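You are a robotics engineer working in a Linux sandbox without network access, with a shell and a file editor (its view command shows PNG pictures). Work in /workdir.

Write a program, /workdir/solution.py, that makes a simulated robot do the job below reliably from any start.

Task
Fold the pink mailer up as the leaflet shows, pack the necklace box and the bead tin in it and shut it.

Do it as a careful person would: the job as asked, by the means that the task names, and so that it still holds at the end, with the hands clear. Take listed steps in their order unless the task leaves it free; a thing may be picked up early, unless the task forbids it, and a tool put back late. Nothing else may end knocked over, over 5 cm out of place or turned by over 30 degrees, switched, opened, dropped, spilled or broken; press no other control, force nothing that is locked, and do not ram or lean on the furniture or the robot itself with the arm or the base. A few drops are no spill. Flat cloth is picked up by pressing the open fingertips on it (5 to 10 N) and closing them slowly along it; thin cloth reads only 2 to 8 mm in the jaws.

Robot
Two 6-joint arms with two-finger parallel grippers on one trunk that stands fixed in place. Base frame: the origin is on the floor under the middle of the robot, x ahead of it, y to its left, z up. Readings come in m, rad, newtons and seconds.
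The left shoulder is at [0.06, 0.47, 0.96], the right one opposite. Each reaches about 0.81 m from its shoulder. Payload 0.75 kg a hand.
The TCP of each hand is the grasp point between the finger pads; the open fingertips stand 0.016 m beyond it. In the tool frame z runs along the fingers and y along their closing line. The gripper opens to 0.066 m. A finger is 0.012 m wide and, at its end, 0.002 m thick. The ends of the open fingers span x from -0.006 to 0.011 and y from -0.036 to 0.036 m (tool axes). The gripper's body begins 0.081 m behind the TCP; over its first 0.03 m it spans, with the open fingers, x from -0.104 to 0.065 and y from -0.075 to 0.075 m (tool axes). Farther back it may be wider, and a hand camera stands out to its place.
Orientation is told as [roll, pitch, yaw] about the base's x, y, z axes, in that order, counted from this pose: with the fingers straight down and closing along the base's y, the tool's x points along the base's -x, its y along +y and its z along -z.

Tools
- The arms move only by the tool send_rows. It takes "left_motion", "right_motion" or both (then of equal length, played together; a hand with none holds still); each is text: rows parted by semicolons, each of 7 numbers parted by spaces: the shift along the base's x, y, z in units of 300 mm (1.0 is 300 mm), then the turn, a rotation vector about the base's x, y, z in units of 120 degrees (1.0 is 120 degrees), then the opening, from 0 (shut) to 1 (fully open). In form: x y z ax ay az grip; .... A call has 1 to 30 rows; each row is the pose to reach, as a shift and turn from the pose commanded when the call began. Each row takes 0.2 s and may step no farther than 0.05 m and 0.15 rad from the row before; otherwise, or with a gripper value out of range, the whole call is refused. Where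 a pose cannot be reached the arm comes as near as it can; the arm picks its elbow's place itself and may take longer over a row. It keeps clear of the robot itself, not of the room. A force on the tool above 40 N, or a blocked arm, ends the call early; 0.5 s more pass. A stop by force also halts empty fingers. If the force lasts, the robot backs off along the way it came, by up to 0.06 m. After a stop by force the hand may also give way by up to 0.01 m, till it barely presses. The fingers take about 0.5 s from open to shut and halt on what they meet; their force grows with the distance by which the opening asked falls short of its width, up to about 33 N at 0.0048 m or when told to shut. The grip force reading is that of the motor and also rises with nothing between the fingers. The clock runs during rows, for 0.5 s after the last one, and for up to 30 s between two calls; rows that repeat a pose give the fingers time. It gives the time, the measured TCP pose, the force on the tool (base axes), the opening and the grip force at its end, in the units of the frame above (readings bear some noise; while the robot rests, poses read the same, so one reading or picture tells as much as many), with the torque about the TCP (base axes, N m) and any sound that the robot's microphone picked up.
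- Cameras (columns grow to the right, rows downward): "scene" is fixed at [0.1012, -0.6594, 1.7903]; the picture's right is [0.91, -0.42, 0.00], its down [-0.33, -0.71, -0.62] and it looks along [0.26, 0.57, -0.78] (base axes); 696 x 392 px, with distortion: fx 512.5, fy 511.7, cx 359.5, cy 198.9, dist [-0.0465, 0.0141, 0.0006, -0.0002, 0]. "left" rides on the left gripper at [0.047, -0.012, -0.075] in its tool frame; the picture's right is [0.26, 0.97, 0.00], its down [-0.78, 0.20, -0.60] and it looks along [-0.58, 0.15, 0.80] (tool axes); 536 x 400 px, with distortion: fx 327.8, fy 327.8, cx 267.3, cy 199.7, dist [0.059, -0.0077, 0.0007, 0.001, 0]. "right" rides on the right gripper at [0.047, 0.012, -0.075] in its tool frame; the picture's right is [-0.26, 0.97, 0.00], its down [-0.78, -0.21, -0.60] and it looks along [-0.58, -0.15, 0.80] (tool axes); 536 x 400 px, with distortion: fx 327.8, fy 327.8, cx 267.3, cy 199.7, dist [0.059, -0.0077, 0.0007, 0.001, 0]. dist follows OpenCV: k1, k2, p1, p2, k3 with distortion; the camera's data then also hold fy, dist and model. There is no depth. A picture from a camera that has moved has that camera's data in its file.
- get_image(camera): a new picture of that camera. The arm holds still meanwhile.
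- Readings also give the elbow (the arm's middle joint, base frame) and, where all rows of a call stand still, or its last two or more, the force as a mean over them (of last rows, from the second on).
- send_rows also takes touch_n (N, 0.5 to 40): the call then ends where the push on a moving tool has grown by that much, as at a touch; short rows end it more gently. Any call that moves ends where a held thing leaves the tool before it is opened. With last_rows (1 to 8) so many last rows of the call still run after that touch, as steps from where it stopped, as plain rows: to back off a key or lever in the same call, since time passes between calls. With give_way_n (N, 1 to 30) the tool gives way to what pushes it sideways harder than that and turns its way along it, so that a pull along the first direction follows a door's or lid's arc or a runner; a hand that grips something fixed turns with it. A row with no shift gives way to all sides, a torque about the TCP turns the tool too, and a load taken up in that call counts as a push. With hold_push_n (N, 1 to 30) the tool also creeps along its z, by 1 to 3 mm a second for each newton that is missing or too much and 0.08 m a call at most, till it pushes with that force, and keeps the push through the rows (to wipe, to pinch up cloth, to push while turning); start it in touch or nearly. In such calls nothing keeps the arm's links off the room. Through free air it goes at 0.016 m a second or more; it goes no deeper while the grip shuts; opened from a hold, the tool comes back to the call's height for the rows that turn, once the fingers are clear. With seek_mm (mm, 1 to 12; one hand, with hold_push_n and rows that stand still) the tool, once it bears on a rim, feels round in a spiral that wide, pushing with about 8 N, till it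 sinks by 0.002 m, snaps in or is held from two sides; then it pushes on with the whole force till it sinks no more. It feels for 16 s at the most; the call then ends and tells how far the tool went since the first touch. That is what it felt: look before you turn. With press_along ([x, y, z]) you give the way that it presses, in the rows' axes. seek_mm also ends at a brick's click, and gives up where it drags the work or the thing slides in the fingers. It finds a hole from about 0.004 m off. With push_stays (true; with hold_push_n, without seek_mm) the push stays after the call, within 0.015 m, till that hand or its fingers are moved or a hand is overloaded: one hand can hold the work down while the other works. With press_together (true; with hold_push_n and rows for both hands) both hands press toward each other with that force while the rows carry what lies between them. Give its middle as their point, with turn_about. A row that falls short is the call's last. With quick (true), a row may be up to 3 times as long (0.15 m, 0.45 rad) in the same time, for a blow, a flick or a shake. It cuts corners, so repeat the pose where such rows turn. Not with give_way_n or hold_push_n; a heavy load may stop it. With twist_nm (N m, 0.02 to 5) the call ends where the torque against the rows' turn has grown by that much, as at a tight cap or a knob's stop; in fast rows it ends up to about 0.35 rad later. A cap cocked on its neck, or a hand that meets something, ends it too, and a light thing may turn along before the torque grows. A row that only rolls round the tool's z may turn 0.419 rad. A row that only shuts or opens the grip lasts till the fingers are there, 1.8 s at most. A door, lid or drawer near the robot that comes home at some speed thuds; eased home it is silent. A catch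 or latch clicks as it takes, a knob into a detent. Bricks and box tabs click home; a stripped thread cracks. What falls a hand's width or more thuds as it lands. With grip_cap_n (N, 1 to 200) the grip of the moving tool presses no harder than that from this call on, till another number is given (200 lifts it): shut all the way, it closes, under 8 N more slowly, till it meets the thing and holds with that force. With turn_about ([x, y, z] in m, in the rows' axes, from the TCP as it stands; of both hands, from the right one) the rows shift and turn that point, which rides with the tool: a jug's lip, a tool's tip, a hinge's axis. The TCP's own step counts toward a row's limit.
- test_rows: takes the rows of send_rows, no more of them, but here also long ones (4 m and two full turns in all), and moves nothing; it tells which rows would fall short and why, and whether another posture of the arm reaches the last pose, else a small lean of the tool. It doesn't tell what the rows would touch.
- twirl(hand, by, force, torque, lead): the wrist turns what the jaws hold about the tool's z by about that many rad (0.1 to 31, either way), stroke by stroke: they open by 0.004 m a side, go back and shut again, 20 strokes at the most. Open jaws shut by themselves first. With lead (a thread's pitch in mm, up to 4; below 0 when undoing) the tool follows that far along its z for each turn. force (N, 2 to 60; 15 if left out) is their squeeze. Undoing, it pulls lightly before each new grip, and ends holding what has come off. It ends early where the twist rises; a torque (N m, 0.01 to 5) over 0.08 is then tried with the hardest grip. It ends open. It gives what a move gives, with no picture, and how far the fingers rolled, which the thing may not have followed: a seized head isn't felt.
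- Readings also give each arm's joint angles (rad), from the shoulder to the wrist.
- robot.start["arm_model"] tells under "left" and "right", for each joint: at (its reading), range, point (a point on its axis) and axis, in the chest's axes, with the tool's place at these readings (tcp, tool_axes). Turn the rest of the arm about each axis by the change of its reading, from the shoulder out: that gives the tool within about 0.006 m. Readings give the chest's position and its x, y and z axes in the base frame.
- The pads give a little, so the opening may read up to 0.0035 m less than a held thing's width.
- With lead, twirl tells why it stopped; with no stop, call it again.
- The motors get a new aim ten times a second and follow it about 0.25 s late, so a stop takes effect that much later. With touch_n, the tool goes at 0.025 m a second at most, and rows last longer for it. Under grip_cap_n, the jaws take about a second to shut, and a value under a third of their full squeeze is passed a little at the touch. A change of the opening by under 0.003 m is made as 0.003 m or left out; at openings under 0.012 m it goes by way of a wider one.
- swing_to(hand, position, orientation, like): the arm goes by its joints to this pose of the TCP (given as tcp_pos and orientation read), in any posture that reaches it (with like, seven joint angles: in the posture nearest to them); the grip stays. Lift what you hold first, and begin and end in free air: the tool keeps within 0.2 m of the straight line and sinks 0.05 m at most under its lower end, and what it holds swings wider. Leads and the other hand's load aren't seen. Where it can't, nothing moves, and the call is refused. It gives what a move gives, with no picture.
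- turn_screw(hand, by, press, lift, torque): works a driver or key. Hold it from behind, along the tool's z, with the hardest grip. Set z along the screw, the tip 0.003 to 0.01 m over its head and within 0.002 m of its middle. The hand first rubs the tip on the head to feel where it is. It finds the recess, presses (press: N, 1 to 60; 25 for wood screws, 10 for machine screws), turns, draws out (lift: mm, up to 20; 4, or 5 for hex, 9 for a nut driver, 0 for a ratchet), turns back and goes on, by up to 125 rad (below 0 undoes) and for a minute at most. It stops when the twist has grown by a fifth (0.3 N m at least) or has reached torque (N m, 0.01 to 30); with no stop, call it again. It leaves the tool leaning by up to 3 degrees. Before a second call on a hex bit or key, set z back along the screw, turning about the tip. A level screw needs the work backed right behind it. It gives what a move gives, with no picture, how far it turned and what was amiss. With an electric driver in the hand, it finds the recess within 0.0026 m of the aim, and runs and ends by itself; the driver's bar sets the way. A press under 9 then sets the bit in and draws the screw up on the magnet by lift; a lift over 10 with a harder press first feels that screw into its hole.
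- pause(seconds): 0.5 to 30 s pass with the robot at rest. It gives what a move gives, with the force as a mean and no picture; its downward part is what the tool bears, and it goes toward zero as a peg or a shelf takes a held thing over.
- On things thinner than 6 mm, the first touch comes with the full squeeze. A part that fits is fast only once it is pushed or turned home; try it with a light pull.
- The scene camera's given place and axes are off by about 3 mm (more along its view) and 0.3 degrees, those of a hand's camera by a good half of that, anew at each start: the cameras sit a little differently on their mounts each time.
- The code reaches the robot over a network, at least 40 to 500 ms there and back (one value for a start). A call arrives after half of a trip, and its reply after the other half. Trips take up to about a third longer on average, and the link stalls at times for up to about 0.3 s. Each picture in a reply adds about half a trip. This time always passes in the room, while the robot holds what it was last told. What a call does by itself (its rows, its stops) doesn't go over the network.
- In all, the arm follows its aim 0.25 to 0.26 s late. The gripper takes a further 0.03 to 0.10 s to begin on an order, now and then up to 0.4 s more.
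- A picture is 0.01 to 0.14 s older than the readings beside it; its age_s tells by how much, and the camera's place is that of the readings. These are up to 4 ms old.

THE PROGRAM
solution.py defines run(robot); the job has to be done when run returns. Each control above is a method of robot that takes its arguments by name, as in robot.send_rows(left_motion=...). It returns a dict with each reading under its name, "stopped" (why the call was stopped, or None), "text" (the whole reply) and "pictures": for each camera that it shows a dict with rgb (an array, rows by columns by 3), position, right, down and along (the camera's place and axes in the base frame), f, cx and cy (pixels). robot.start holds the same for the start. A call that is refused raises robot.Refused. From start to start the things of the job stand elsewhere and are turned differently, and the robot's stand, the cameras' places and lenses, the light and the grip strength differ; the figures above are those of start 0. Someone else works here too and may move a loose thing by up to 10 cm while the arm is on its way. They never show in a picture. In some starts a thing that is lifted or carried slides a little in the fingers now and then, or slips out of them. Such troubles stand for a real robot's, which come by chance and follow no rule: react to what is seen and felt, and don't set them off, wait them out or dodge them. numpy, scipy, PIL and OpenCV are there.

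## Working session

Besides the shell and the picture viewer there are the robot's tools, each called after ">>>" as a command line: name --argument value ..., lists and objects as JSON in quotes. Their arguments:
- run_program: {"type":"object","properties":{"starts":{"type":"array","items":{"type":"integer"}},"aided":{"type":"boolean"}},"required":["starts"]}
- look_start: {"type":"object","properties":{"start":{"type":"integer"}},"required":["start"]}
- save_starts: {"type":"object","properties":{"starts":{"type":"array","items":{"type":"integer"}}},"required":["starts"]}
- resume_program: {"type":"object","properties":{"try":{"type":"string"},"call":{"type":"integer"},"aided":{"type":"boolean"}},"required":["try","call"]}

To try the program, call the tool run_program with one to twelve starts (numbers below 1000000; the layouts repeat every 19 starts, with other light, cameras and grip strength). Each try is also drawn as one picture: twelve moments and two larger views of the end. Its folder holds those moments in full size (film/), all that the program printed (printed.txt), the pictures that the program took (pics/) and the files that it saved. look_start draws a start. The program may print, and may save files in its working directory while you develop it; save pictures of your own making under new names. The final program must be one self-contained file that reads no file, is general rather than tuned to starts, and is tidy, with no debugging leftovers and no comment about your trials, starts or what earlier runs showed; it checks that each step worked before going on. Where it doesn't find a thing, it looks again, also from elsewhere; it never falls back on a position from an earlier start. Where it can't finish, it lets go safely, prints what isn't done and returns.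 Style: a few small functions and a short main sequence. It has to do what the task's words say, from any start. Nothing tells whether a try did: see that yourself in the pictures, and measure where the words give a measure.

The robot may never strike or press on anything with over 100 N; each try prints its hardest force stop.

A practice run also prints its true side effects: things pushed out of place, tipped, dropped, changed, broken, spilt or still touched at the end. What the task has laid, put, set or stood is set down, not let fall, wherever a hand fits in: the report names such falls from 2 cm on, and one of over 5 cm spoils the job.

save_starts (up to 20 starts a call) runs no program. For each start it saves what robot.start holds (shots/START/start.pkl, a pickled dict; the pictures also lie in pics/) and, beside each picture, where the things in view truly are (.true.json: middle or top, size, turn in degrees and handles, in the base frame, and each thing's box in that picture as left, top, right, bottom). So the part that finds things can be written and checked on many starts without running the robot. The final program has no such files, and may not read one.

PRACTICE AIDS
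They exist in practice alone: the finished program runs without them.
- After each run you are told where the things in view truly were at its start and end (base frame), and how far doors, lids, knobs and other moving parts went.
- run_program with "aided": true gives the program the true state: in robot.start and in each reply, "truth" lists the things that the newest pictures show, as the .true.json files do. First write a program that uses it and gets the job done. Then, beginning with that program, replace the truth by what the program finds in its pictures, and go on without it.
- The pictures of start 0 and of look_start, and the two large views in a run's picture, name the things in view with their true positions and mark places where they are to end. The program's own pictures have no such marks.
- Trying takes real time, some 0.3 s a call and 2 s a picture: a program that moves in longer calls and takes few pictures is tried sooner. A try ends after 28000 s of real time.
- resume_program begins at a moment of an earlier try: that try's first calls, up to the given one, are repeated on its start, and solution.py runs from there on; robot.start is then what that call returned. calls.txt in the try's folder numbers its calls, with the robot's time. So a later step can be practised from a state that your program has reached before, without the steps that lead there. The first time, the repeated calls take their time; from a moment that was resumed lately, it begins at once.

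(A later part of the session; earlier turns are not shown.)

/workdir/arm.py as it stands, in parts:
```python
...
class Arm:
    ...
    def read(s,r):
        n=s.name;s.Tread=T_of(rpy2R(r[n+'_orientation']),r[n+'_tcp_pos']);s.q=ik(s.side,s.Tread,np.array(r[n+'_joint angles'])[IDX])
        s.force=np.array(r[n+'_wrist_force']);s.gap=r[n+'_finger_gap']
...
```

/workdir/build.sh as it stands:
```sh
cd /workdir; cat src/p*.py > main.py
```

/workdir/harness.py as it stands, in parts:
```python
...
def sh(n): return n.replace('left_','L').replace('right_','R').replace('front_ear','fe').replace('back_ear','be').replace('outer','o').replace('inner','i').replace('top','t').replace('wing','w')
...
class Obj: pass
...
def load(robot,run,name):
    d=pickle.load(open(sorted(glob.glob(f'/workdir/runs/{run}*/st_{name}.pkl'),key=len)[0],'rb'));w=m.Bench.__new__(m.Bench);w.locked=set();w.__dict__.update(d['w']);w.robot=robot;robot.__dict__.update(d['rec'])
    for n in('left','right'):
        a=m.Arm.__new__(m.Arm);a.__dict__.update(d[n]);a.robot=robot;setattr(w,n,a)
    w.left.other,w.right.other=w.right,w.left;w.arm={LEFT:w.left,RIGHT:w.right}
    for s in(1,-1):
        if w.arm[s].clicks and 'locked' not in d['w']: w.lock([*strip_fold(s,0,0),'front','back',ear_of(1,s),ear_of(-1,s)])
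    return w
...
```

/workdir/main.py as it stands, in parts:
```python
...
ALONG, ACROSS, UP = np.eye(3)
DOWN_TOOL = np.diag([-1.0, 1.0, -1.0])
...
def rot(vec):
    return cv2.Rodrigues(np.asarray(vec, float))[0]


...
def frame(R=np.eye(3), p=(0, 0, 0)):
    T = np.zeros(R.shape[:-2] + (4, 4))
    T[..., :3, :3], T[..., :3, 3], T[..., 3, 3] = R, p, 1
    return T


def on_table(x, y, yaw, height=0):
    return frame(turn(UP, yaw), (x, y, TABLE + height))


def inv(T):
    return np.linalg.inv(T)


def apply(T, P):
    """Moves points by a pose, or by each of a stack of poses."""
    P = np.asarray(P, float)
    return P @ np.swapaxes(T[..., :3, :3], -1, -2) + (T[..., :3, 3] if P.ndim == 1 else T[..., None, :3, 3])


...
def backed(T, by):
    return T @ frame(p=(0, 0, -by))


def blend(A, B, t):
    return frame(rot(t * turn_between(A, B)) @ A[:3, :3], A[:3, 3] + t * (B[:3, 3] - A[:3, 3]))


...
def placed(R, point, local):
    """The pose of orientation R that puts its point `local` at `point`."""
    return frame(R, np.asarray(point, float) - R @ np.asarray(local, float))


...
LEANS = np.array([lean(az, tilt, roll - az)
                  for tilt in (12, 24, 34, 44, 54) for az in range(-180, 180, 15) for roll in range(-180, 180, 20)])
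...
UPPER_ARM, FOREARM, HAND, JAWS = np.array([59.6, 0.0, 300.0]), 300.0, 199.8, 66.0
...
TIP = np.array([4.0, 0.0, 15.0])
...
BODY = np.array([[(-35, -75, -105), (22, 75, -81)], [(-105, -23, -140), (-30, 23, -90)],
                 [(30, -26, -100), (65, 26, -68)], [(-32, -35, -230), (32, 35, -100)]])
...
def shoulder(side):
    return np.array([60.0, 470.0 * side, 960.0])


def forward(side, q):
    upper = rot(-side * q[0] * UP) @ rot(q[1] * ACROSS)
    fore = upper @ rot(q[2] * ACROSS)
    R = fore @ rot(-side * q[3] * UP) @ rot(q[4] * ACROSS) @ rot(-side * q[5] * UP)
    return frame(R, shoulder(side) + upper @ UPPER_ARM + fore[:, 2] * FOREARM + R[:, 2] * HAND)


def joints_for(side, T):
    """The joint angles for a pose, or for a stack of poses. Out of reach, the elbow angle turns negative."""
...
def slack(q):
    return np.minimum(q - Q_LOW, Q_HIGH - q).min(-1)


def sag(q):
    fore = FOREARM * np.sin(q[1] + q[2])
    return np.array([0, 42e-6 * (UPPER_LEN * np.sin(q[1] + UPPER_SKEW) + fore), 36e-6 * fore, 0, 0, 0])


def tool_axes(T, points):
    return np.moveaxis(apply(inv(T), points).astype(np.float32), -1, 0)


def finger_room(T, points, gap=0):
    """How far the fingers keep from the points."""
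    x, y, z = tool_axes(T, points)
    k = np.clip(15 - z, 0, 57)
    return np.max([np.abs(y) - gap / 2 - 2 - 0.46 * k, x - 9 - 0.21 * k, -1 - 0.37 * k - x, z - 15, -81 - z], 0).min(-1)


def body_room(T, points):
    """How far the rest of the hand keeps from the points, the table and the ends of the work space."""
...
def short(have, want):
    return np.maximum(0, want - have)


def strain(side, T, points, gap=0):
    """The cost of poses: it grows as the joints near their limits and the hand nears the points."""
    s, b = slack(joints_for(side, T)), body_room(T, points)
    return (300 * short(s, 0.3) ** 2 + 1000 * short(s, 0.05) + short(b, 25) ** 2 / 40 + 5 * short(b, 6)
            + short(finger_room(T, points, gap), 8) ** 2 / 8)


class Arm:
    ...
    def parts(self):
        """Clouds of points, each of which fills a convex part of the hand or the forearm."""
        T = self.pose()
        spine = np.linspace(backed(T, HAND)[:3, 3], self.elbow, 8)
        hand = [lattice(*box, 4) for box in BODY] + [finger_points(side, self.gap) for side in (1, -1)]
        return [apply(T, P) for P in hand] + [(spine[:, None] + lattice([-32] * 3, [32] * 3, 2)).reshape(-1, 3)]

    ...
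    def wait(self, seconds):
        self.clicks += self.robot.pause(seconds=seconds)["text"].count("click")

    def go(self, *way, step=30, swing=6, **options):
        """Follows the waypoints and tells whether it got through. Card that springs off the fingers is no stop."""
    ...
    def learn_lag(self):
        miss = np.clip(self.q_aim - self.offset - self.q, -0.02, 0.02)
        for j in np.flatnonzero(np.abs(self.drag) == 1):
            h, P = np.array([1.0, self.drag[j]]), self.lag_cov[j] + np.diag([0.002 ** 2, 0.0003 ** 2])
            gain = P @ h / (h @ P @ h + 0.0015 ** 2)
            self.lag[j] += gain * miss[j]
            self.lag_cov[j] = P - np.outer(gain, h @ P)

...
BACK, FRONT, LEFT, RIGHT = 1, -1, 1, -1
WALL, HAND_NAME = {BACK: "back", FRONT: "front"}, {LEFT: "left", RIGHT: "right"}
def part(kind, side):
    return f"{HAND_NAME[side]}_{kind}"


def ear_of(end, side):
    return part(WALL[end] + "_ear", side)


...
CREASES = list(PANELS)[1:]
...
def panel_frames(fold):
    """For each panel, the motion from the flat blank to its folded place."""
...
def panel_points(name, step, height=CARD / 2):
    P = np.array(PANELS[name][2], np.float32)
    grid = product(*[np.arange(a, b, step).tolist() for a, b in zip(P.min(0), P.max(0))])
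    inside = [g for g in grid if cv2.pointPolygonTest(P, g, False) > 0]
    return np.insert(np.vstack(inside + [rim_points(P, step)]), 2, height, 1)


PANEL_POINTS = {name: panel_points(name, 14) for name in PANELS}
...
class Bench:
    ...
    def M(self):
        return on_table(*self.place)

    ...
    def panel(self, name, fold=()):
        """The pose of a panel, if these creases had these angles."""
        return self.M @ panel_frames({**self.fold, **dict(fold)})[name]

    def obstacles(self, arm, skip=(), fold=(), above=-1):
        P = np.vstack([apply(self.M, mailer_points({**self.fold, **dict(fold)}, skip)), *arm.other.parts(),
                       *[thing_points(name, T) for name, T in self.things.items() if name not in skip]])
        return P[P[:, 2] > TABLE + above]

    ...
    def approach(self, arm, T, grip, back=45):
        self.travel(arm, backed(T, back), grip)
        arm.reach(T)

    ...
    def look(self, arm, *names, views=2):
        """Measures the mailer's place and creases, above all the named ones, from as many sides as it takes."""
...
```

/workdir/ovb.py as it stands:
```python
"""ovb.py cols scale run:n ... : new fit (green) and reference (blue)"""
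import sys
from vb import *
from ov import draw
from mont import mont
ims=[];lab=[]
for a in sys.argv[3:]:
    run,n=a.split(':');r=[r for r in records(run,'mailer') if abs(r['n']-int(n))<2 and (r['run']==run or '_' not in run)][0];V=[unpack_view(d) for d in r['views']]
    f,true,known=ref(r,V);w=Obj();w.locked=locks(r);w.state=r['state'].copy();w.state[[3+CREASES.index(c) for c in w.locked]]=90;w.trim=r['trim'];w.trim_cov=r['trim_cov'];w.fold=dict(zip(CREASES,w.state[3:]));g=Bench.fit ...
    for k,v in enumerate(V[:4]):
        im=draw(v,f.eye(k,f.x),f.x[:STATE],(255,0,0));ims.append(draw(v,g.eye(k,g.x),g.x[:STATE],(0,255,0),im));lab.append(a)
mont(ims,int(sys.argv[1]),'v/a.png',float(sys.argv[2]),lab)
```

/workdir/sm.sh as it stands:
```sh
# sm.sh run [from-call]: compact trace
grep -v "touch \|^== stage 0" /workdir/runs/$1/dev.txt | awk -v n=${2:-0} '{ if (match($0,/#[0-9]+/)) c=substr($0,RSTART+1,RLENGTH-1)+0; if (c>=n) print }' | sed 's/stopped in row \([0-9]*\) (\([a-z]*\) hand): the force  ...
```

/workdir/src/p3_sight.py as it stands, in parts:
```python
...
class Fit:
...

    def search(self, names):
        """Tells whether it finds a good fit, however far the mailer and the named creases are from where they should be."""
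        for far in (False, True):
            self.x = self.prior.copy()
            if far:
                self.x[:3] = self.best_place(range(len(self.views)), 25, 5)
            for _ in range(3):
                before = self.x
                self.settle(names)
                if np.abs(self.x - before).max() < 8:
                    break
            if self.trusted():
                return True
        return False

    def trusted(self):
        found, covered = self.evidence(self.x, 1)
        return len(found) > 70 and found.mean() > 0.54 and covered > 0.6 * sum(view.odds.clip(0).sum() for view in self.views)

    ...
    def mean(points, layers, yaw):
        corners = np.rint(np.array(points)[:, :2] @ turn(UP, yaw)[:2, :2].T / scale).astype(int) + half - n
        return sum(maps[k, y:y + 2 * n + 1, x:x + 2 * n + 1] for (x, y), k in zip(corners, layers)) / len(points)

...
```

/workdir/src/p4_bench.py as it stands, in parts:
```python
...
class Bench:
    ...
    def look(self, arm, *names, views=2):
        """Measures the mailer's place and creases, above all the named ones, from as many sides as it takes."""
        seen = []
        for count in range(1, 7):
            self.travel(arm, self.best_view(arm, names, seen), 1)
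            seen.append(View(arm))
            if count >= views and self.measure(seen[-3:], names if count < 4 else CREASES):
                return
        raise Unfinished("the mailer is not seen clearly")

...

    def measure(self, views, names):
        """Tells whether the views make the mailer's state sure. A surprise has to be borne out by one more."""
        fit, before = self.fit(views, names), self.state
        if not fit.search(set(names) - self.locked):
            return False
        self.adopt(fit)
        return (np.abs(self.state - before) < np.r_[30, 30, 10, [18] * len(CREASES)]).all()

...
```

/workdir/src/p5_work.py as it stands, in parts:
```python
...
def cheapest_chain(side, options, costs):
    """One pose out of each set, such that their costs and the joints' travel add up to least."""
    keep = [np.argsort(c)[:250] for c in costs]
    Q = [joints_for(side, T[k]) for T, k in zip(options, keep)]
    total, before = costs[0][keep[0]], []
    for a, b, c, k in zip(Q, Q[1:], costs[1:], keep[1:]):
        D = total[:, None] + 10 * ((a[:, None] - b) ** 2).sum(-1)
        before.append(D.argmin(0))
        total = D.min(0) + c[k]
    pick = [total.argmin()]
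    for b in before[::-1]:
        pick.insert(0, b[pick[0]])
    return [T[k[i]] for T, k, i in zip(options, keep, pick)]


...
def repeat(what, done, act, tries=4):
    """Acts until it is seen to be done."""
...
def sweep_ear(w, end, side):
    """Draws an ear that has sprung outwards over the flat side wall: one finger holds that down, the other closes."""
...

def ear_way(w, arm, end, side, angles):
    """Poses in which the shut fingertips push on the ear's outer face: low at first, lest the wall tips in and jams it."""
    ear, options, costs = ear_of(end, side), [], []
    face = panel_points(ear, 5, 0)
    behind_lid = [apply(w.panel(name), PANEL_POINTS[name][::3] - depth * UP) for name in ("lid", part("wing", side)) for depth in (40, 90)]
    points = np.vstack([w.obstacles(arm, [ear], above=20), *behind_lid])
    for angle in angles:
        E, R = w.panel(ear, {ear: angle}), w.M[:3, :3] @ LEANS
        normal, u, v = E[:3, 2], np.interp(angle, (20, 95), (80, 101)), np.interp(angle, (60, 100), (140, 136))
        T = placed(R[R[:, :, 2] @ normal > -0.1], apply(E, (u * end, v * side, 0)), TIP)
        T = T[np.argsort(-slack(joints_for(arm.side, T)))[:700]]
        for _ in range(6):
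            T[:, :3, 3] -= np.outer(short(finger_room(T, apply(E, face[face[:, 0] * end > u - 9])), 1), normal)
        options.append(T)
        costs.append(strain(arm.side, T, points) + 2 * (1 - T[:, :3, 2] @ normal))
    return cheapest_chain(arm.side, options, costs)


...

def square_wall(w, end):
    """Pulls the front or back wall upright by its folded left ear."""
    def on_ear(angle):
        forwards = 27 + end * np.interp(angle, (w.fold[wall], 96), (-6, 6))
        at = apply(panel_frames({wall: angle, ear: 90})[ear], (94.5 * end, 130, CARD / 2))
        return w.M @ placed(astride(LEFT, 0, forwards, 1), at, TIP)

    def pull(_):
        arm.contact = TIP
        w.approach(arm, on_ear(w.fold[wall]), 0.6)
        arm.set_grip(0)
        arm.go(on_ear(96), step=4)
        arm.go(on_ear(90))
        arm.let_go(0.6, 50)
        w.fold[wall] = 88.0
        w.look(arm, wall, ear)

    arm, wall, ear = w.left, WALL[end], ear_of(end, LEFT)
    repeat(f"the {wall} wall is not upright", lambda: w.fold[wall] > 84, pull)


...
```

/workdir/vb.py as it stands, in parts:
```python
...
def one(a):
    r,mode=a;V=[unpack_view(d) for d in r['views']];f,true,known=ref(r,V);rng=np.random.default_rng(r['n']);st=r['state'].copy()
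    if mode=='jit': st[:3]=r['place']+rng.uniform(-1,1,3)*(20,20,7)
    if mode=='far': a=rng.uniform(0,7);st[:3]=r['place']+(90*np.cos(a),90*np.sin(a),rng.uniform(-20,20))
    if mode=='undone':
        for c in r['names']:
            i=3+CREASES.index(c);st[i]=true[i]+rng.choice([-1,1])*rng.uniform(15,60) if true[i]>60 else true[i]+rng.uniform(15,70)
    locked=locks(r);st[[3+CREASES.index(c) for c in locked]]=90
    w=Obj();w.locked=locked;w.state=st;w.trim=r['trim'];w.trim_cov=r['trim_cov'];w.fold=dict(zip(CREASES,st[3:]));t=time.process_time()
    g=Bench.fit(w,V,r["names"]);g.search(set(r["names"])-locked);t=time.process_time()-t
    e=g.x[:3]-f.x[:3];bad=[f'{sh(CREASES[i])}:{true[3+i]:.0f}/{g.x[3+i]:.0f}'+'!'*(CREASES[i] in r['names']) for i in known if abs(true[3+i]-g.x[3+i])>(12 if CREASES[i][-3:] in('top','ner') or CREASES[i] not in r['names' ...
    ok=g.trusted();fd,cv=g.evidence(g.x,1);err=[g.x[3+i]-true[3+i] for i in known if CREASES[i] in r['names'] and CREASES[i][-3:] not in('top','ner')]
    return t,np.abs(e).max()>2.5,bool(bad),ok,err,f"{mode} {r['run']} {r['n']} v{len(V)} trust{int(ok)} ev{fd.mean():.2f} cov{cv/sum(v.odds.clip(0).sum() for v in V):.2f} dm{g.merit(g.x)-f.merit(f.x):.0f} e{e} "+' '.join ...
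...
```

```bash
cd /workdir && python3 - <<'E'
p='src/p3_sight.py';s=open(p).read()
s=s.replace("def search(self, names):","def search(self, names, bar):").replace("            if self.trusted():","            if self.trusted(bar):")
s=s.replace("def trusted(self):","def trusted(self, bar=0.6):").replace("found.mean() > 0.54 and covered > 0.6 *","found.mean() > bar and covered > 0.6 *")
open(p,'w').write(s)
p='src/p4_bench.py';s=open(p).read()
s=s.replace("self.measure(seen[-3:], names if count < 4 else CREASES)","self.measure(seen[-3:], names if count < 3 else CREASES, 0.82 - 0.045 * count)")
s=s.replace("def measure(self, views, names):","def measure(self, views, names, bar):").replace("fit.search(set(names) - self.locked)","fit.search(set(names) - self.locked, bar)")
open(p,'w').write(s)
for p in('vb.py','ovb.py'):
    s=open(p).read().replace('-locked);t=','-locked,.72);t=').replace('-w.locked)','-w.locked,.72)');open(p,'w').write(s)
E
sh build.sh; cat calls.py; sh sm.sh 074_start7 500 130 | head -24
```

```text
"""calls.py run a b: tool tip (true estimate) after each call"""
import sys,glob,pickle
from main import *
np.set_printoptions(precision=1,suppress=True,linewidth=220)
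d=sorted(glob.glob(f"runs/{sys.argv[1]}*"),key=len)[0];a,b=map(int,sys.argv[2:4]);f=open(d+'/calls.pkl','rb')
S=sorted((int(p.split('_')[-1][:-4]),p) for p in glob.glob(d+'/st_[0-9]*.pkl'));st=pickle.load(open(([p for n,p in S if n<=a] or [S[0][1]])[-1],'rb'));M=on_table(*st['rec']['place'])
while 1:
    try:n,name,kw,r=pickle.load(f)
    except EOFError:break
    if a<=n<=b:
        h='left' if 'left_motion' in kw else 'right' if 'right_motion' in kw else None
        if not h: print(n,name,kw);continue
        s=1 if h=='left' else -1;R=frame(Rotation.from_euler('xyz',r[h+'_orientation']).as_matrix()@DOWN_TOOL,np.array(r[h+'_tcp_pos'])*1e3);T=forward(s,joints_for(s,R)+st[h]['offset']);g=r[h+'_finger_gap']*1e3
        print(n,h[0],kw[h+'_motion'].count(';')+1,apply(inv(M)@T,fingertip(1,g)),apply(inv(M)@T,fingertip(-1,g)),round(g,1),r[h+'_wrist_force'],(r['stopped'] or '')[:30],'z',(M[:3,:3].T@T[:3,2]*10).round())
 see #511 r1 M297,166,12 plan[2. 6. -0.] e[2.9 5.9 0.4] front:88(89) Rfe:3(5) 
 see #530 r2 M296,167,12 plan[4. 5. 0.] e[2.5 6.5 0.4] front:89(89) Rfe:80(81) 
 see #553 r2 M296,167,12 plan[3. 7. 0.] e[6.7 5.8 0.1] front:89(87) Rfe:88(88) 
fold_ear #553 1 -1
sweep_ear #553 1 -1
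 see #568 r1 M295,166,12 plan[8. 7. 0.] e[5.4 5.9 -0.7] back:88(88) Rbe:7(8) 
 see #591 r2 M297,167,13 plan[3. 5. -2.] e[1.9 8.1 0.1] back:88(88) Rbe:93(93) Rw:60(-1)* 
raise_side #591 -1
pry #591 right right_inner (0, -229)
 see #632 r1 M297,169,13 plan[2. 6. 0.] e[1.2 6.5 -0.3] Ro:-0?(1) Rt:-0(-2) Ri:-0(1) 
pry #632 right right_inner (0, -229)
 see #667 r1 M296,170,13 plan[2. 6. -0.] e[0.8 6.7 -0.5] Ro:-0?(14) Rt:1(-1) Ri:1(5) 
 see #689 r1 M297,167,13 plan[-0. 10. -1.] e[4.1 8.4 -0.3] Ro:-0?(36) Rt:1(-2) Ri:1(-2) 
carry #689 [302. 110. 17.]
pinch_wall #693 1 18
 see #710 r2 M297,102,18 plan[5. 8. -1.] e[6.4 7.1 -0.6] 
roll_in #710 -1
 !! 723 ['heard: click, click']
 see #737 r2 M291,98,16 plan[12. 11. 1.] e[12.4 11.1 1.4]* Ro:-0?(90) Rt:80(90) Ri:99(90) Rw:86(60)* AGAIN
 see #743 r3 M292,98,16 plan[11. 11. 1.] e[3.2 6.8 -0.6] Ro:-0?(91) Rt:80(86) Ri:99(96) Rw:86(60)* 
press_top #743 -1 20
== stage 5 packing #756 real2300
carry #756 [320. 85. 22.]
pinch_wall #760 1 18
```

```bash
cd /workdir && cat > hits.py <<'E'
"""hits.py run a b panels...: replays the rows; nearest distance of hand parts to these panels (state of the look before a)"""
import sys,glob,pickle
from main import *
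np.set_printoptions(precision=0,suppress=True,linewidth=220)
d='runs/'+sys.argv[1];a,b=map(int,sys.argv[2:4]);f=open(d+'/calls.pkl','rb')
S=sorted((int(p.split('_')[-1][:-4]),p) for p in glob.glob(d+'/st_[0-9]*.pkl'));st=pickle.load(open([p for n,p in S if n<=a][-1],'rb'));M=on_table(*st['w']['place']);F=panel_frames(st['w']['fold'])
P=np.vstack([apply(M@F[k],panel_points(k,5)) for k in sys.argv[4:]]);sent={h:st[h]['sent'] for h in('left','right')};n0=st['rec']['n']
while 1:
    try:n,name,kw,r=pickle.load(f)
    except EOFError:break
    h='left' if 'left_motion' in kw else 'right' if 'right_motion' in kw else None
    if n<=n0 or n>b or not h: continue
    s=1 if h=='left' else -1;A=sent[h];out=[]
    for row in kw[h+'_motion'].split(';'):
        x=np.array(row.split(),float);T=frame(rot(x[3:6]*np.radians(120))@A[:3,:3],A[:3,3]+x[:3]*300);sent[h]=T
        q=joints_for(s,T);q=q+sag(q)+st[h]['offset'];T=forward(s,q);el=shoulder(s)+rot(-s*q[0]*UP)@rot(q[1]*ACROSS)@UPPER_ARM
        X=tool_axes(T,P);rooms=[np.max([np.maximum(lo-p,p-hi) for p,lo,hi in zip(X,*box.tolist())],0).min() for box in BODY]
        fore=np.linalg.norm(np.linspace(backed(T,HAND)[:3,3],el,15)[:,None]-P,axis=2).min()-30
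        out.append([finger_room(T,P,x[6]*66),*rooms,fore,*apply(inv(M)@T,TIP),*(M[:3,:3].T@T[:3,2]*10)])
    out=np.array(out);k=out[:,:6].min(1).argmin()
    if r['stopped']: sent[h]=frame(Rotation.from_euler('xyz',r[h+'_orientation']).as_matrix()@DOWN_TOOL,np.array(r[h+'_tcp_pos'])*1e3)
    if n>=a: print(n,h[0],f'row{k+1}/{len(out)}','finger,rail,cam2,cam,wrist,fore',out[k,:6],'tip',out[k,6:9],'z',out[k,9:])
E
python3 hits.py 074_start7 569 590 right_wing; python3 hits.py 074_start3 535 552 right_wing | awk '{print $1,$3,$5,$6,$7,$8,$9,$10,$11}' | tr '\n' ';'
```

```text
569 r row30/30 finger,rail,cam2,cam,wrist,fore [ 56. 152. 161. 139. 171. 244.] tip [  81. -210.  164.] z [-1.  7. -7.]
570 r row13/13 finger,rail,cam2,cam,wrist,fore [ 39.  39.  48.  76.  58. 151.] tip [  95. -160.   54.] z [-2.  7. -7.]
571 r row1/1 finger,rail,cam2,cam,wrist,fore [ 49.  45.  54.  84.  64. 161.] tip [ 101. -167.   51.] z [-2.  7. -7.]
572 r row1/1 finger,rail,cam2,cam,wrist,fore [ 44.  40.  49.  80.  59. 156.] tip [  96. -164.   47.] z [-2.  7. -7.]
573 r row1/1 finger,rail,cam2,cam,wrist,fore [ 43.  39.  48.  79.  58. 156.] tip [  96. -166.   47.] z [-2.  7. -7.]
574 r row2/2 finger,rail,cam2,cam,wrist,fore [ 30.  23.  25.  76.  31. 119.] tip [  90. -132.   17.] z [-2.  7. -7.]
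575 r row1/1 finger,rail,cam2,cam,wrist,fore [ 27.  21.  27.  72.  30. 120.] tip [  87. -132.   19.] z [-2.  7. -7.]
576 r row1/1 finger,rail,cam2,cam,wrist,fore [ 27.  22.  26.  71.  31. 123.] tip [  93. -130.   36.] z [-2.  7. -7.]
577 r row1/1 finger,rail,cam2,cam,wrist,fore [ 26.  21.  29.  70.  30. 124.] tip [  88. -134.   32.] z [-2.  7. -7.]
578 r row16/27 finger,rail,cam2,cam,wrist,fore [ 16.  -6.  40.  20.  26. 103.] tip [  44. -127.   36.] z [ 2.  6. -8.]
579 r row11/11 finger,rail,cam2,cam,wrist,fore [ 15.   7.  46.  17.  23. 104.] tip [ 46. -57.  33.] z [ 5.  3. -8.]
581 r row16/24 finger,rail,cam2,cam,wrist,fore [ 26.  34.  74.   3.  32. 111.] tip [  35. -118.   38.] z [ 3.  5. -8.]
582 r row1/25 finger,rail,cam2,cam,wrist,fore [ 24.  72.  81.  59.  91. 175.] tip [  20. -159.  100.] z [ 3.  5. -8.]
583 r row1/1 finger,rail,cam2,cam,wrist,fore [ 37. 122. 131. 109. 141. 228.] tip [ -19. -126.  151.] z [ 5.  2. -9.]
584 r row1/1 finger,rail,cam2,cam,wrist,fore [ 35. 125. 134. 112. 144. 229.] tip [ -14. -128.  153.] z [ 5.  2. -9.]
585 r row1/1 finger,rail,cam2,cam,wrist,fore [ 37. 123. 132. 110. 142. 228.] tip [ -16. -128.  150.] z [ 5.  2. -9.]
587 r row1/19 finger,rail,cam2,cam,wrist,fore [ 46. 142. 151. 129. 161. 242.] tip [ -15. -125.  173.] z [ 5.  2. -9.]
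588 r row1/1 finger,rail,cam2,cam,wrist,fore [ 89. 185. 194. 172. 204. 274.] tip [  20. -142.  236.] z [ 5.  3. -8.]
589 r row1/1 finger,rail,cam2,cam,wrist,fore [ 99. 195. 204. 182. 214. 284.] tip [  21. -139.  250.] z [ 5.  3. -8.]
590 r row1/1 finger,rail,cam2,cam,wrist,fore [110. 206. 215. 193. 225. 295.] tip [  18. -143.  261.] z [ 5.  3. -8.]
535 row1/1 [ 67. 85. 94. 101. 104. 191.];537 row21/30 [ 50. 126. 135. 113. 145. 226.];538 row2/2 [ 42. 39. 48. 81. 58. 155.];539 row1/1 [ 43. 37. 46. 83. 56. 153.];540 row1/1 [ 40. 48. 57. 77. 67. 158.];541 row1/1 [ 38. 49. 58. 75. 68. 158.];542 row2/2 [ 29. 21. 26. 81. 30. 117.];543 row9/24 [ 28. 3. 38. 42. 34. 117.];544 row1/11 [ 51. 50. 93. 18. 50. 132.];546 row16/24 [ 35. 44. 83. 11. 42. 126.];547 row1/25 [ 31. 81. 90. 68. 100. 188.];548 row1/1 [ 44. 90. 99. 78. 109. 204.];549 row1/1 [ 44. 109. 118. 96. 128. 218.];551 row1/17 [ 57. 141. 150. 128. 160. 250.];552 row1/1 [125. 221. 230. 208. 240. 311.] tip;
```

```bash
cd /workdir && sh sm.sh 074_start6 150 130 | head -14; python3 hits.py 074_start6 246 262 left_wing lid back | cut -c1-140 | sed 's/finger,rail,cam2,cam,wrist,fore//'; python3 calls.py 074_start6 252 258
```

```text
 see #155 l1 M421,133,-12 plan[-6. 8. -3.] e[-3.3 4.3 0.3] 
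 see #166 l1 M412,141,-16 plan[-3. 5. 1.] e[-3.3 3.9 0.5] 
hold_flat #166 (-25, -200)
 see #173 l1 M414,143,-16 plan[-5. 2. 1.] e[-4.2 3.6 0.3] 
raise_end_wall #173 -1
pry #173 left left_front_ear (-82, 152)
 see #199 l1 M412,140,-16 plan[-2. 7. 0.] e[-3. 4.2 0.8] Lfe:19(17) 
 see #226 l2 M412,140,-16 plan[-3. 4. 1.] e[-3. 5.4 0.4] front:90(90) Lfe:4(4) Rfe:-18(-17) 
== stage 3 the left side #226 real626
fold_ear #226 -1 1
 see #245 l2 M412,140,-16 plan[-3. 5. 0.] e[-3. 4.5 0.5] front:80(80) Lfe:83(83) 
fold_ear #245 1 1
 !! 256 ['stopped in row 11 (left hand): the arm was blocked (hand on something outside); the commanded pose is now the measured o
 see #270 l2 M375,140,-8 plan[34. 4. -8.] e[-2.5 4. 0.6] back:64(64) Lbe:36(38) AGAIN
246 l row28/30  [127.  83. 114. 108. 113. 231.] tip [-12.  86. 240.] z [-4.  2. -9.]
247 l row14/16  [-18.  17.  37.   8.  27. 111.] tip [ 87. 138.  86.] z [ -3.  -1. -10.]
248 l row1/1  [ -7. -12.  12.  20.   1.  76.] tip [107. 127.  41.] z [ -2.  -1. -10.]
249 l row1/1  [ -7. -12.   7.  20.   4.  76.] tip [110. 120.  46.] z [ -2.  -1. -10.]
250 l row1/1  [ -8. -12.   7.  18.   5.  77.] tip [108. 117.  51.] z [ -2.  -1. -10.]
251 l row1/2  [ -7. -12.   4.  19. -17.  52.] tip [101. 114.  21.] z [ -2.  -1. -10.]
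252 l row1/1  [ -9. -12.   1.  19. -19.  20.] tip [ 87. 106. -10.] z [ -2.  -1. -10.]
253 l row1/1  [-10. -12.  -2.  16. -20.   9.] tip [ 78. 100. -18.] z [ -3.  -1. -10.]
254 l row1/1  [-13. -12.  -5.  14. -21.   4.] tip [ 73.  93. -21.] z [ -3.  -1. -10.]
255 l row2/19  [-11. -12.  21.  11. -27.  20.] tip [ 74. 101.  -7.] z [-2. -3. -9.]
256 l row11/11  [ 22.  48.  83.  16.  48. 119.] tip [33. 29. 29.] z [ 3. -7. -6.]
257 r row1/1  [106.  79. 114. 140. 104. 217.] tip [ -44. -232.  -43.] z [-2.  4. -9.]
259 l row15/20  [ 28.  53.  94.  19.  52. 143.] tip [ 25. 105.  21.] z [ 1. -8. -6.]
260 l row10/30  [ 40. 116. 125. 103. 135. 227.] tip [  3. 165. 138.] z [ 1. -8. -6.]
261 l row2/2  [105.  85.  43. 144.  90. 172.] tip [-39. 101. 128.] z [-1. -8. -6.]
262 l row1/1  [109.  87.  59. 145.  93. 184.] tip [-34. 106. 138.] z [-1. -8. -6.]
252 l 1 [112.  146.9  22.3] [112.  146.9  22.3] 0.0 [16.4, 3.8, 15.2]  z [ -1.  -1. -10.]
253 l 1 [106.8 150.2  13.3] [106.8 150.2  13.3] 0.0 [19.0, 5.7, 14.6]  z [ -2.  -1. -10.]
254 l 1 [103.5 151.7   9.3] [103.5 151.7   9.3] 0.0 [14.4, 10.1, 14.6]  z [ -2.  -1. -10.]
255 l 19 [ 13.8 105.2  29.9] [ 13.8 105.2  29.9] 0.0 [14.9, 7.3, -5.8]  z [ 2. -8. -6.]
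256 l 11 [51.5 99.1 31.9] [51.5 99.1 31.9] 0.0 [1.7, 0.4, -2.9] stopped in row 11 (left hand): z [ 5. -7. -6.]
257 r 1 [ -60.1 -207.8    5.7] [  -3.5 -191.6    5.4] 58.9 [-2.7, -3.3, 15.6]  z [-1.  5. -9.]
258 pause {'seconds': 12}
```

```bash
cd /workdir && cat > ears.py <<'E'
import os
os.environ['OMP_NUM_THREADS']=os.environ['OPENBLAS_NUM_THREADS']='1'
from harness import *
import re,multiprocessing as mp
def cases(pat):
    for d in sorted(glob.glob(f'runs/{pat}')):
        last=None;cur=None;done=set()
        for l in open(d+'/dev.txt'):
            g=re.match(r'fold_ear #(\d+) t\d+ (-?1) (-?1)',l)
            if g: cur=int(g[2]),int(g[3]);cand=[last]
            g=re.match(r' +see #(\d+)',l)
            if g:
                last=int(g[1])
                if cur: cand.append(last)
            if cur and cur not in done:
                for n in cand:
                    st=pickle.load(open(f'{d}/st_{n}.pkl','rb'))
                    if 0<st['w']['fold'][ear_of(*cur)]<60: done.add(cur);yield d[5:],n,*cur;break
def one(c):
    run,n,end,side=c;w=load(Obj(),run,n);arm=w.arm[side];ear=ear_of(end,side);t=time.process_time()
    way=ear_way(w,arm,end,side,w.fold[ear]-16,157);t=time.process_time()-t
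    T=np.array([blend(a,b,s) for a,b in zip(way,way[1:]) for s in np.linspace(0,1,5)]);P=w.obstacles(arm,[ear],above=20);W=apply(w.panel(part('wing',side)),panel_points(part('wing',side),5))
    q=joints_for(side,np.array(way));z=lambda k:(w.M[:3,:3].T@way[k][:3,2]*10).round().astype(int)
    return f'{run[9:]:3}{sh(ear)} sl{slack(joints_for(side,T)).min():.2f} body{body_room(T,P).min():.0f} wing{min(body_room(T,W).min(),finger_room(T,W).min()):.0f} fing{finger_room(T,P).min():.0f} jump{np.abs(np.diff(q,axis=0)).max():.2f} z{z(0)}{z(len(way)//2)}{z(-1)} t{t:.0f}'
if __name__=='__main__':
    C=[c for c in cases(sys.argv[1]) if len(sys.argv)<3 or sh(ear_of(*c[2:])) in sys.argv[2]];C.sort(key=lambda c:c[2:])
    with mp.Pool(2) as p: print(*p.map(one,C),sep='\n')
E
python3 - <<'E'
p='/workdir/src/p5_work.py';s=open(p).read()
old=s[s.index("def ear_way"):s.index("def square_wall")]
new='''def ear_way(w, arm, end, side, first, last):
    """Poses in which the shut fingertips push on the ear's outer face: low at first, lest the wall tips in and jams it."""
    ear, options, costs = ear_of(end, side), [], []
    face = panel_points(ear, 5, 0)
    round_lid = [apply(w.panel(name), PANEL_POINTS[name][::3] + depth * UP) for name in ("lid", part("wing", side)) for depth in (6, -40, -90)]
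    points = np.vstack([w.obstacles(arm, [ear], above=20), *round_lid])
    for angle in np.linspace(first, last, 17):
        E, R = w.panel(ear, {ear: angle}), w.M[:3, :3] @ LEANS
        normal, u, v = E[:3, 2], np.interp(angle, (20, 95), (80, 101)), np.interp(angle, (60, 100), (140, 136))
        T = placed(R[R[:, :, 2] @ normal > -0.1], apply(E, (u * end, v * side, 0)), TIP)
        room = slack(joints_for(arm.side, T))
        T = T[room > min(0.05, room.max() - 0.2)]
        for _ in range(6):
            T[:, :3, 3] -= np.outer(short(finger_room(T, apply(E, face[face[:, 0] * end > u - 9])), 1), normal)
        options.append(T)
        costs.append(strain(arm.side, T, points[np.linalg.norm(points - T[0, :3, 3], axis=1) < 260]) + 2 * (1 - T[:, :3, 2] @ normal))
    return cheapest_chain(arm.side, options, costs)


def fold_ear(w, end, side):
    """Pushes an ear far in, so that it springs back to stand along the side."""
    def push(attempt):
        repeat(f"the {ear} is not drawn in", lambda: w.fold[ear] > 0, lambda _: sweep_ear(w, end, side))
        arm.contact = TIP
        way = ear_way(w, arm, end, side, w.fold[ear] - 16, 157 + 4 * attempt)
        w.approach(arm, way[0], 0)
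        arm.go(*way[1:9], step=8)
        arm.learn_lag()
        arm.go(*way[9:], step=8)
        arm.wait(12)
        arm.go(*way[-2:5:-1], backed(way[6], 50), step=10)
        w.fold[ear] = 86.0
        w.look(arm, ear, WALL[end], *[part("wing", side)] * (end == BACK))

    arm, ear = w.arm[side], ear_of(end, side)
    repeat(f"the {ear} is not folded in", lambda: w.fold[ear] > 82, push)


'''
s=s.replace(old,new).replace("D = total[:, None] + 10 * ((a","D = total[:, None] + 40 * ((a").replace("np.argsort(c)[:250]","np.argsort(c)[:500]")
open(p,'w').write(s)
E
sh build.sh; time python3 ears.py '074*'
```

```text
11 Rfe sl0.26 body18 wing18 fing3 jump0.24 z[ 0  7 -7][ 2  7 -7][ 2  7 -7] t2
12 Rfe sl0.25 body14 wing14 fing4 jump0.28 z[ 0  4 -9][ 1  5 -8][ 1  5 -8] t1
17 Rfe sl0.31 body12 wing12 fing4 jump0.17 z[ 0  6 -8][ 1  5 -8][ 1  5 -8] t2
3  Rfe sl0.29 body14 wing14 fing4 jump0.18 z[ 0  6 -8][ 1  5 -8][ 1  5 -8] t2
4  Rfe sl0.38 body19 wing19 fing11 jump0.08 z[ -1   2 -10][  1   2 -10][  1   2 -10] t3
7  Rfe sl0.34 body19 wing19 fing5 jump0.30 z[ -1   2 -10][ 2  4 -9][ 2  4 -9] t2
9  Rfe sl0.32 body18 wing18 fing11 jump0.08 z[ -1   2 -10][  1   2 -10][  1   2 -10] t2
11 Lfe sl0.50 body23 wing23 fing6 jump0.04 z[ 2 -7 -7][ 2 -7 -7][ 2 -7 -7] t2
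12 Lfe sl0.52 body26 wing26 fing7 jump0.05 z[ 2 -7 -7][ 2 -7 -7][ 2 -7 -7] t2
17 Lfe sl0.42 body25 wing24 fing4 jump0.05 z[ 2 -7 -7][ 2 -7 -7][ 2 -7 -7] t2
3  Lfe sl0.42 body25 wing23 fing4 jump0.06 z[ 2 -7 -7][ 2 -7 -7][ 2 -7 -7] t2
4  Lfe sl0.36 body29 wing29 fing7 jump0.06 z[ 3 -6 -7][ 3 -6 -7][ 3 -6 -7] t2
6  Lfe sl0.62 body23 wing22 fing8 jump0.05 z[ 2 -7 -7][ 2 -7 -7][ 2 -7 -7] t2
7  Lfe sl0.34 body31 wing29 fing7 jump0.05 z[ 3 -6 -7][ 3 -6 -7][ 3 -6 -7] t2
9  Lfe sl0.49 body23 wing23 fing6 jump0.05 z[ 2 -7 -7][ 2 -7 -7][ 2 -7 -7] t2
11 Rbe sl0.06 body2 wing2 fing5 jump0.81 z[ 0  6 -8][ 3  5 -8][ 5  5 -7] t1
12 Rbe sl0.08 body4 wing4 fing3 jump0.81 z[ 0  7 -7][ 3  5 -8][ 5  5 -7] t1
17 Rbe sl0.09 body5 wing5 fing8 jump0.76 z[ 0  7 -7][ 3  5 -8][ 6  3 -7] t1
3  Rbe sl0.15 body1 wing0 fing3 jump0.64 z[ 0  7 -7][ 4  4 -8][ 5  3 -8] t1
4  Rbe sl0.18 body4 wing5 fing5 jump0.63 z[ 0  8 -6][ 4  7 -6][ 4  7 -6] t2
7  Rbe sl0.08 body1 wing-1 fing3 jump0.66 z[-2  7 -7][ 4  4 -8][ 5  1 -8] t1
9  Rbe sl0.14 body4 wing5 fing8 jump0.67 z[ 0  8 -6][ 4  7 -6][ 4  7 -6] t2
11 Lbe sl0.21 body11 wing11 fing12 jump0.41 z[-2 -8 -6][ 2 -8 -6][ 4 -7 -6] t2
12 Lbe sl0.20 body11 wing11 fing10 jump0.40 z[-2 -8 -6][ 2 -8 -6][ 4 -7 -6] t2
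17 Lbe sl0.18 body11 wing11 fing11 jump0.42 z[-4 -7 -6][ 2 -8 -6][ 4 -7 -6] t2
3  Lbe sl0.28 body11 wing11 fing12 jump0.44 z[-2 -8 -6][ 2 -8 -6][ 4 -7 -6] t2
4  Lbe sl0.26 body11 wing11 fing11 jump0.45 z[-2 -8 -6][ 2 -8 -6][ 4 -7 -6] t2
6  Lbe sl0.15 body-9 wing-12 fing2 jump0.45 z[ -2  -1 -10][ 2 -8 -6][ 4 -7 -6] t1
7  Lbe sl0.26 body10 wing10 fing10 jump0.43 z[-2 -8 -6][ 2 -8 -6][ 4 -7 -6] t2
9  Lbe sl0.20 body11 wing11 fing11 jump0.44 z[-2 -8 -6][ 2 -8 -6][ 4 -7 -6] t2
real	0m28.086s
user	0m51.322s
sys	0m2.386s
```

```bash
cd /workdir && cat > t3.py <<'E'
from ears import *
run=sys.argv[1];c=[c for c in cases(run) if sh(ear_of(*c[2:]))==sys.argv[2]][0];run,n,end,side=c;w=load(Obj(),run,n);arm=w.arm[side];ear=ear_of(end,side)
cc=m.cheapest_chain
def spy(side,options,costs): spy.a=options,costs;return cc(side,options,costs)
m.cheapest_chain=spy;way=ear_way(w,arm,end,side,w.fold[ear]-16,157);print(w.place)
W=apply(w.panel(part('wing',side)),panel_points(part('wing',side),5));v=lambda x:(w.M[:3,:3].T@x*10).round().astype(int)
def d(T): q=joints_for(side,T);return f'z{v(T[:3,2])} x{v(T[:3,0])} w{body_room(T,W):.0f} st{body_room(T,STAND_EDGE):.0f} o{body_room(T,np.vstack(arm.other.parts())):.0f} sl{slack(q):.2f}q{np.minimum(q-Q_LOW,Q_HIGH-q).argmin()}'
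for a,T,O,C in zip(np.linspace(w.fold[ear]-16,157,17),way,*spy.a):
    k=np.abs(O-T).sum((1,2)).argmin();print(f'{a:.0f} c{C[k]:.0f}',d(T),f'| best c{C.min():.0f}',d(O[C.argmin()]))
E
python3 t3.py 074_start7 Rbe
```

```text
[300.4 171.9  11.3]
-8 c21 z[-2  7 -7] x[ 9 -2 -4] w20 st39 o39 sl0.08q1 | best c20 z[-2  7 -7] x[2 7 6] w18 st20 o20 sl0.08q1
2 c5 z[ 0  7 -7] x[ 8 -5 -4] w19 st39 o39 sl0.23q1 | best c5 z[ 0  7 -7] x[ 8 -5 -4] w19 st39 o39 sl0.23q1
12 c3 z[ 0  7 -7] x[ 5 -6 -6] w18 st34 o34 sl0.26q1 | best c3 z[ 2  7 -7] x[ 6 -7 -5] w19 st37 o37 sl0.33q1
23 c3 z[ 0  7 -7] x[ 5 -6 -6] w21 st35 o35 sl0.29q1 | best c2 z[ 2  7 -7] x[-6  7  5] w25 st31 o31 sl0.35q1
33 c3 z[ 0  7 -7] x[ 5 -6 -6] w15 st38 o38 sl0.31q1 | best c1 z[ 0  8 -6] x[-8 -4 -5] w24 st24 o24 sl0.28q1
43 c5 z[ 0  7 -7] x[ 5 -6 -6] w10 st40 o40 sl0.33q1 | best c1 z[ 0  8 -6] x[-8 -4 -5] w27 st27 o27 sl0.29q1
54 c7 z[ 3  5 -8] x[ 9 -4  1] w16 st41 o41 sl0.23q4 | best c1 z[ 0  8 -6] x[ 2 -6 -8] w26 st26 o26 sl0.31q1
64 c4 z[ 3  5 -8] x[ 9 -4  1] w17 st35 o35 sl0.23q4 | best c1 z[ 2  8 -6] x[-9 -1 -5] w26 st31 o31 sl0.38q1
74 c8 z[ 4  4 -8] x[8 2 5] w15 st19 o19 sl0.22q4 | best c1 z[ 2  8 -6] x[-1 -6 -8] w25 st33 o33 sl0.37q4
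85 c3 z[ 5  3 -8] x[6 6 6] w16 st16 o16 sl0.36q4 | best c1 z[ 2  8 -6] x[-10   1  -2] w26 st32 o32 sl0.36q4
95 c3 z[ 5  3 -8] x[6 6 6] w19 st19 o19 sl0.38q1 | best c1 z[ 2  8 -6] x[-10   1  -2] w22 st35 o35 sl0.35q4
105 c7 z[ 5  3 -8] x[6 6 6] w16 st16 o16 sl0.36q1 | best c1 z[ 2  8 -6] x[-10   1  -2] w16 st35 o35 sl0.34q4
116 c3 z[ 5  3 -8] x[6 6 6] w18 st21 o21 sl0.34q1 | best c3 z[ 5  3 -8] x[6 6 6] w18 st21 o21 sl0.34q1
126 c5 z[ 5  3 -8] x[6 6 6] w15 st17 o17 sl0.32q1 | best c5 z[ 5  1 -8] x[-7  7 -3] w17 st31 o31 sl0.24q1
136 c4 z[ 5  3 -8] x[6 6 6] w17 st20 o20 sl0.29q1 | best c4 z[ 5  3 -8] x[6 6 6] w17 st20 o20 sl0.29q1
147 c7 z[ 5  1 -8] x[6 6 5] w17 st18 o18 sl0.20q1 | best c5 z[ 6  3 -7] x[-3 -7 -6] w12 st29 o28 sl0.29q1
157 c11 z[ 5  1 -8] x[6 6 5] w13 st20 o17 sl0.17q1 | best c6 z[ 6  3 -7] x[5 5 7] w16 st27 o27 sl0.28q1
```

```bash
cd /workdir && sed -i "s/way=ear_way(w,arm,end,side,w.fold\[ear\]-16,157)/way=ear_way(w,arm,end,side,*eval(os.environ.get('SP','a,157'),dict(a=w.fold[ear]-16)))/" ears.py && SP='a,100' python3 ears.py '074*' RbeLbe | cut -c1-100; echo; SP='34,157' python3 ears.py '074*' RbeLbe | cut -c1-100
```

```text
11 Rbe sl0.06 body15 wing13 fing17 jump0.37 z[ 0  6 -8][ 2  7 -7][ 2  7 -7] t1
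12 Rbe sl0.07 body18 wing17 fing14 jump0.36 z[ 0  8 -6][ 2  8 -6][ 2  8 -6] t1
17 Rbe sl0.07 body18 wing17 fing15 jump0.35 z[ 0  8 -6][ 2  8 -6][ 2  8 -6] t1
3  Rbe sl0.13 body18 wing17 fing15 jump0.35 z[ 0  8 -6][ 2  8 -6][ 2  8 -6] t1
4  Rbe sl0.26 body20 wing17 fing15 jump0.42 z[ 0  8 -6][ 0  8 -6][ 2  8 -6] t2
7  Rbe sl0.05 body15 wing15 fing15 jump0.39 z[-2  8 -6][ 0  8 -6][ 2  8 -6] t1
9  Rbe sl0.26 body20 wing17 fing16 jump0.44 z[ 0  8 -6][ 0  8 -6][ 2  8 -6] t2
11 Lbe sl0.22 body14 wing14 fing24 jump0.28 z[-2 -8 -6][ 0 -8 -6][ 2 -8 -6] t2
12 Lbe sl0.20 body11 wing11 fing24 jump0.28 z[-2 -8 -6][ 0 -8 -6][ 2 -8 -6] t2
17 Lbe sl0.18 body11 wing11 fing20 jump0.30 z[-4 -7 -6][ 0 -8 -6][ 2 -8 -6] t2
3  Lbe sl0.28 body12 wing12 fing24 jump0.32 z[-2 -8 -6][ 0 -8 -6][ 2 -8 -6] t2
4  Lbe sl0.26 body14 wing14 fing22 jump0.32 z[-2 -8 -6][ 0 -8 -6][ 2 -8 -6] t2
6  Lbe sl0.16 body-14 wing-14 fing-2 jump0.41 z[ -2  -1 -10][ 0 -8 -6][ 2 -8 -6] t1
7  Lbe sl0.26 body12 wing12 fing22 jump0.31 z[-2 -8 -6][ 0 -8 -6][ 2 -8 -6] t2
9  Lbe sl0.20 body12 wing12 fing23 jump0.31 z[-2 -8 -6][ 0 -8 -6][ 2 -8 -6] t2

11 Rbe sl0.19 body7 wing7 fing3 jump0.50 z[ 3  5 -8][ 5  3 -8][ 5  5 -7] t1
12 Rbe sl0.17 body5 wing5 fing3 jump0.42 z[ 3  5 -8][ 4  4 -8][ 5  5 -7] t1
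17 Rbe sl0.17 body7 wing6 fing3 jump0.49 z[ 3  5 -8][ 5  3 -8][ 5  5 -7] t1
3  Rbe sl0.23 body6 wing5 fing3 jump0.54 z[ 3  5 -8][ 5  3 -8][ 6  3 -7] t1
4  Rbe sl0.18 body4 wing5 fing5 jump0.04 z[ 4  7 -6][ 4  7 -6][ 4  7 -6] t2
7  Rbe sl0.17 body6 wing6 fing3 jump0.46 z[ 3  3 -9][ 5  3 -8][ 5  1 -8] t2
9  Rbe sl0.14 body4 wing5 fing8 jump0.04 z[ 4  7 -6][ 4  7 -6][ 4  7 -6] t2
11 Lbe sl0.30 body14 wing11 fing10 jump0.03 z[ 4 -7 -6][ 4 -7 -6][ 4 -7 -6] t3
12 Lbe sl0.29 body12 wing9 fing8 jump0.03 z[ 4 -7 -6][ 4 -7 -6][ 4 -7 -6] t2
17 Lbe sl0.39 body13 wing10 fing11 jump0.03 z[ 4 -7 -6][ 4 -7 -6][ 4 -7 -6] t3
3  Lbe sl0.39 body13 wing10 fing11 jump0.03 z[ 4 -7 -6][ 4 -7 -6][ 4 -7 -6] t3
4  Lbe sl0.36 body12 wing10 fing10 jump0.03 z[ 4 -7 -6][ 4 -7 -6][ 4 -7 -6] t2
6  Lbe sl0.48 body12 wing15 fing13 jump0.04 z[ 4 -7 -6][ 4 -7 -6][ 4 -7 -6] t3
7  Lbe sl0.36 body11 wing9 fing10 jump0.03 z[ 4 -7 -6][ 4 -7 -6][ 4 -7 -6] t2
9  Lbe sl0.27 body14 wing11 fing11 jump0.03 z[ 4 -7 -6][ 4 -7 -6][ 4 -7 -6] t2
```

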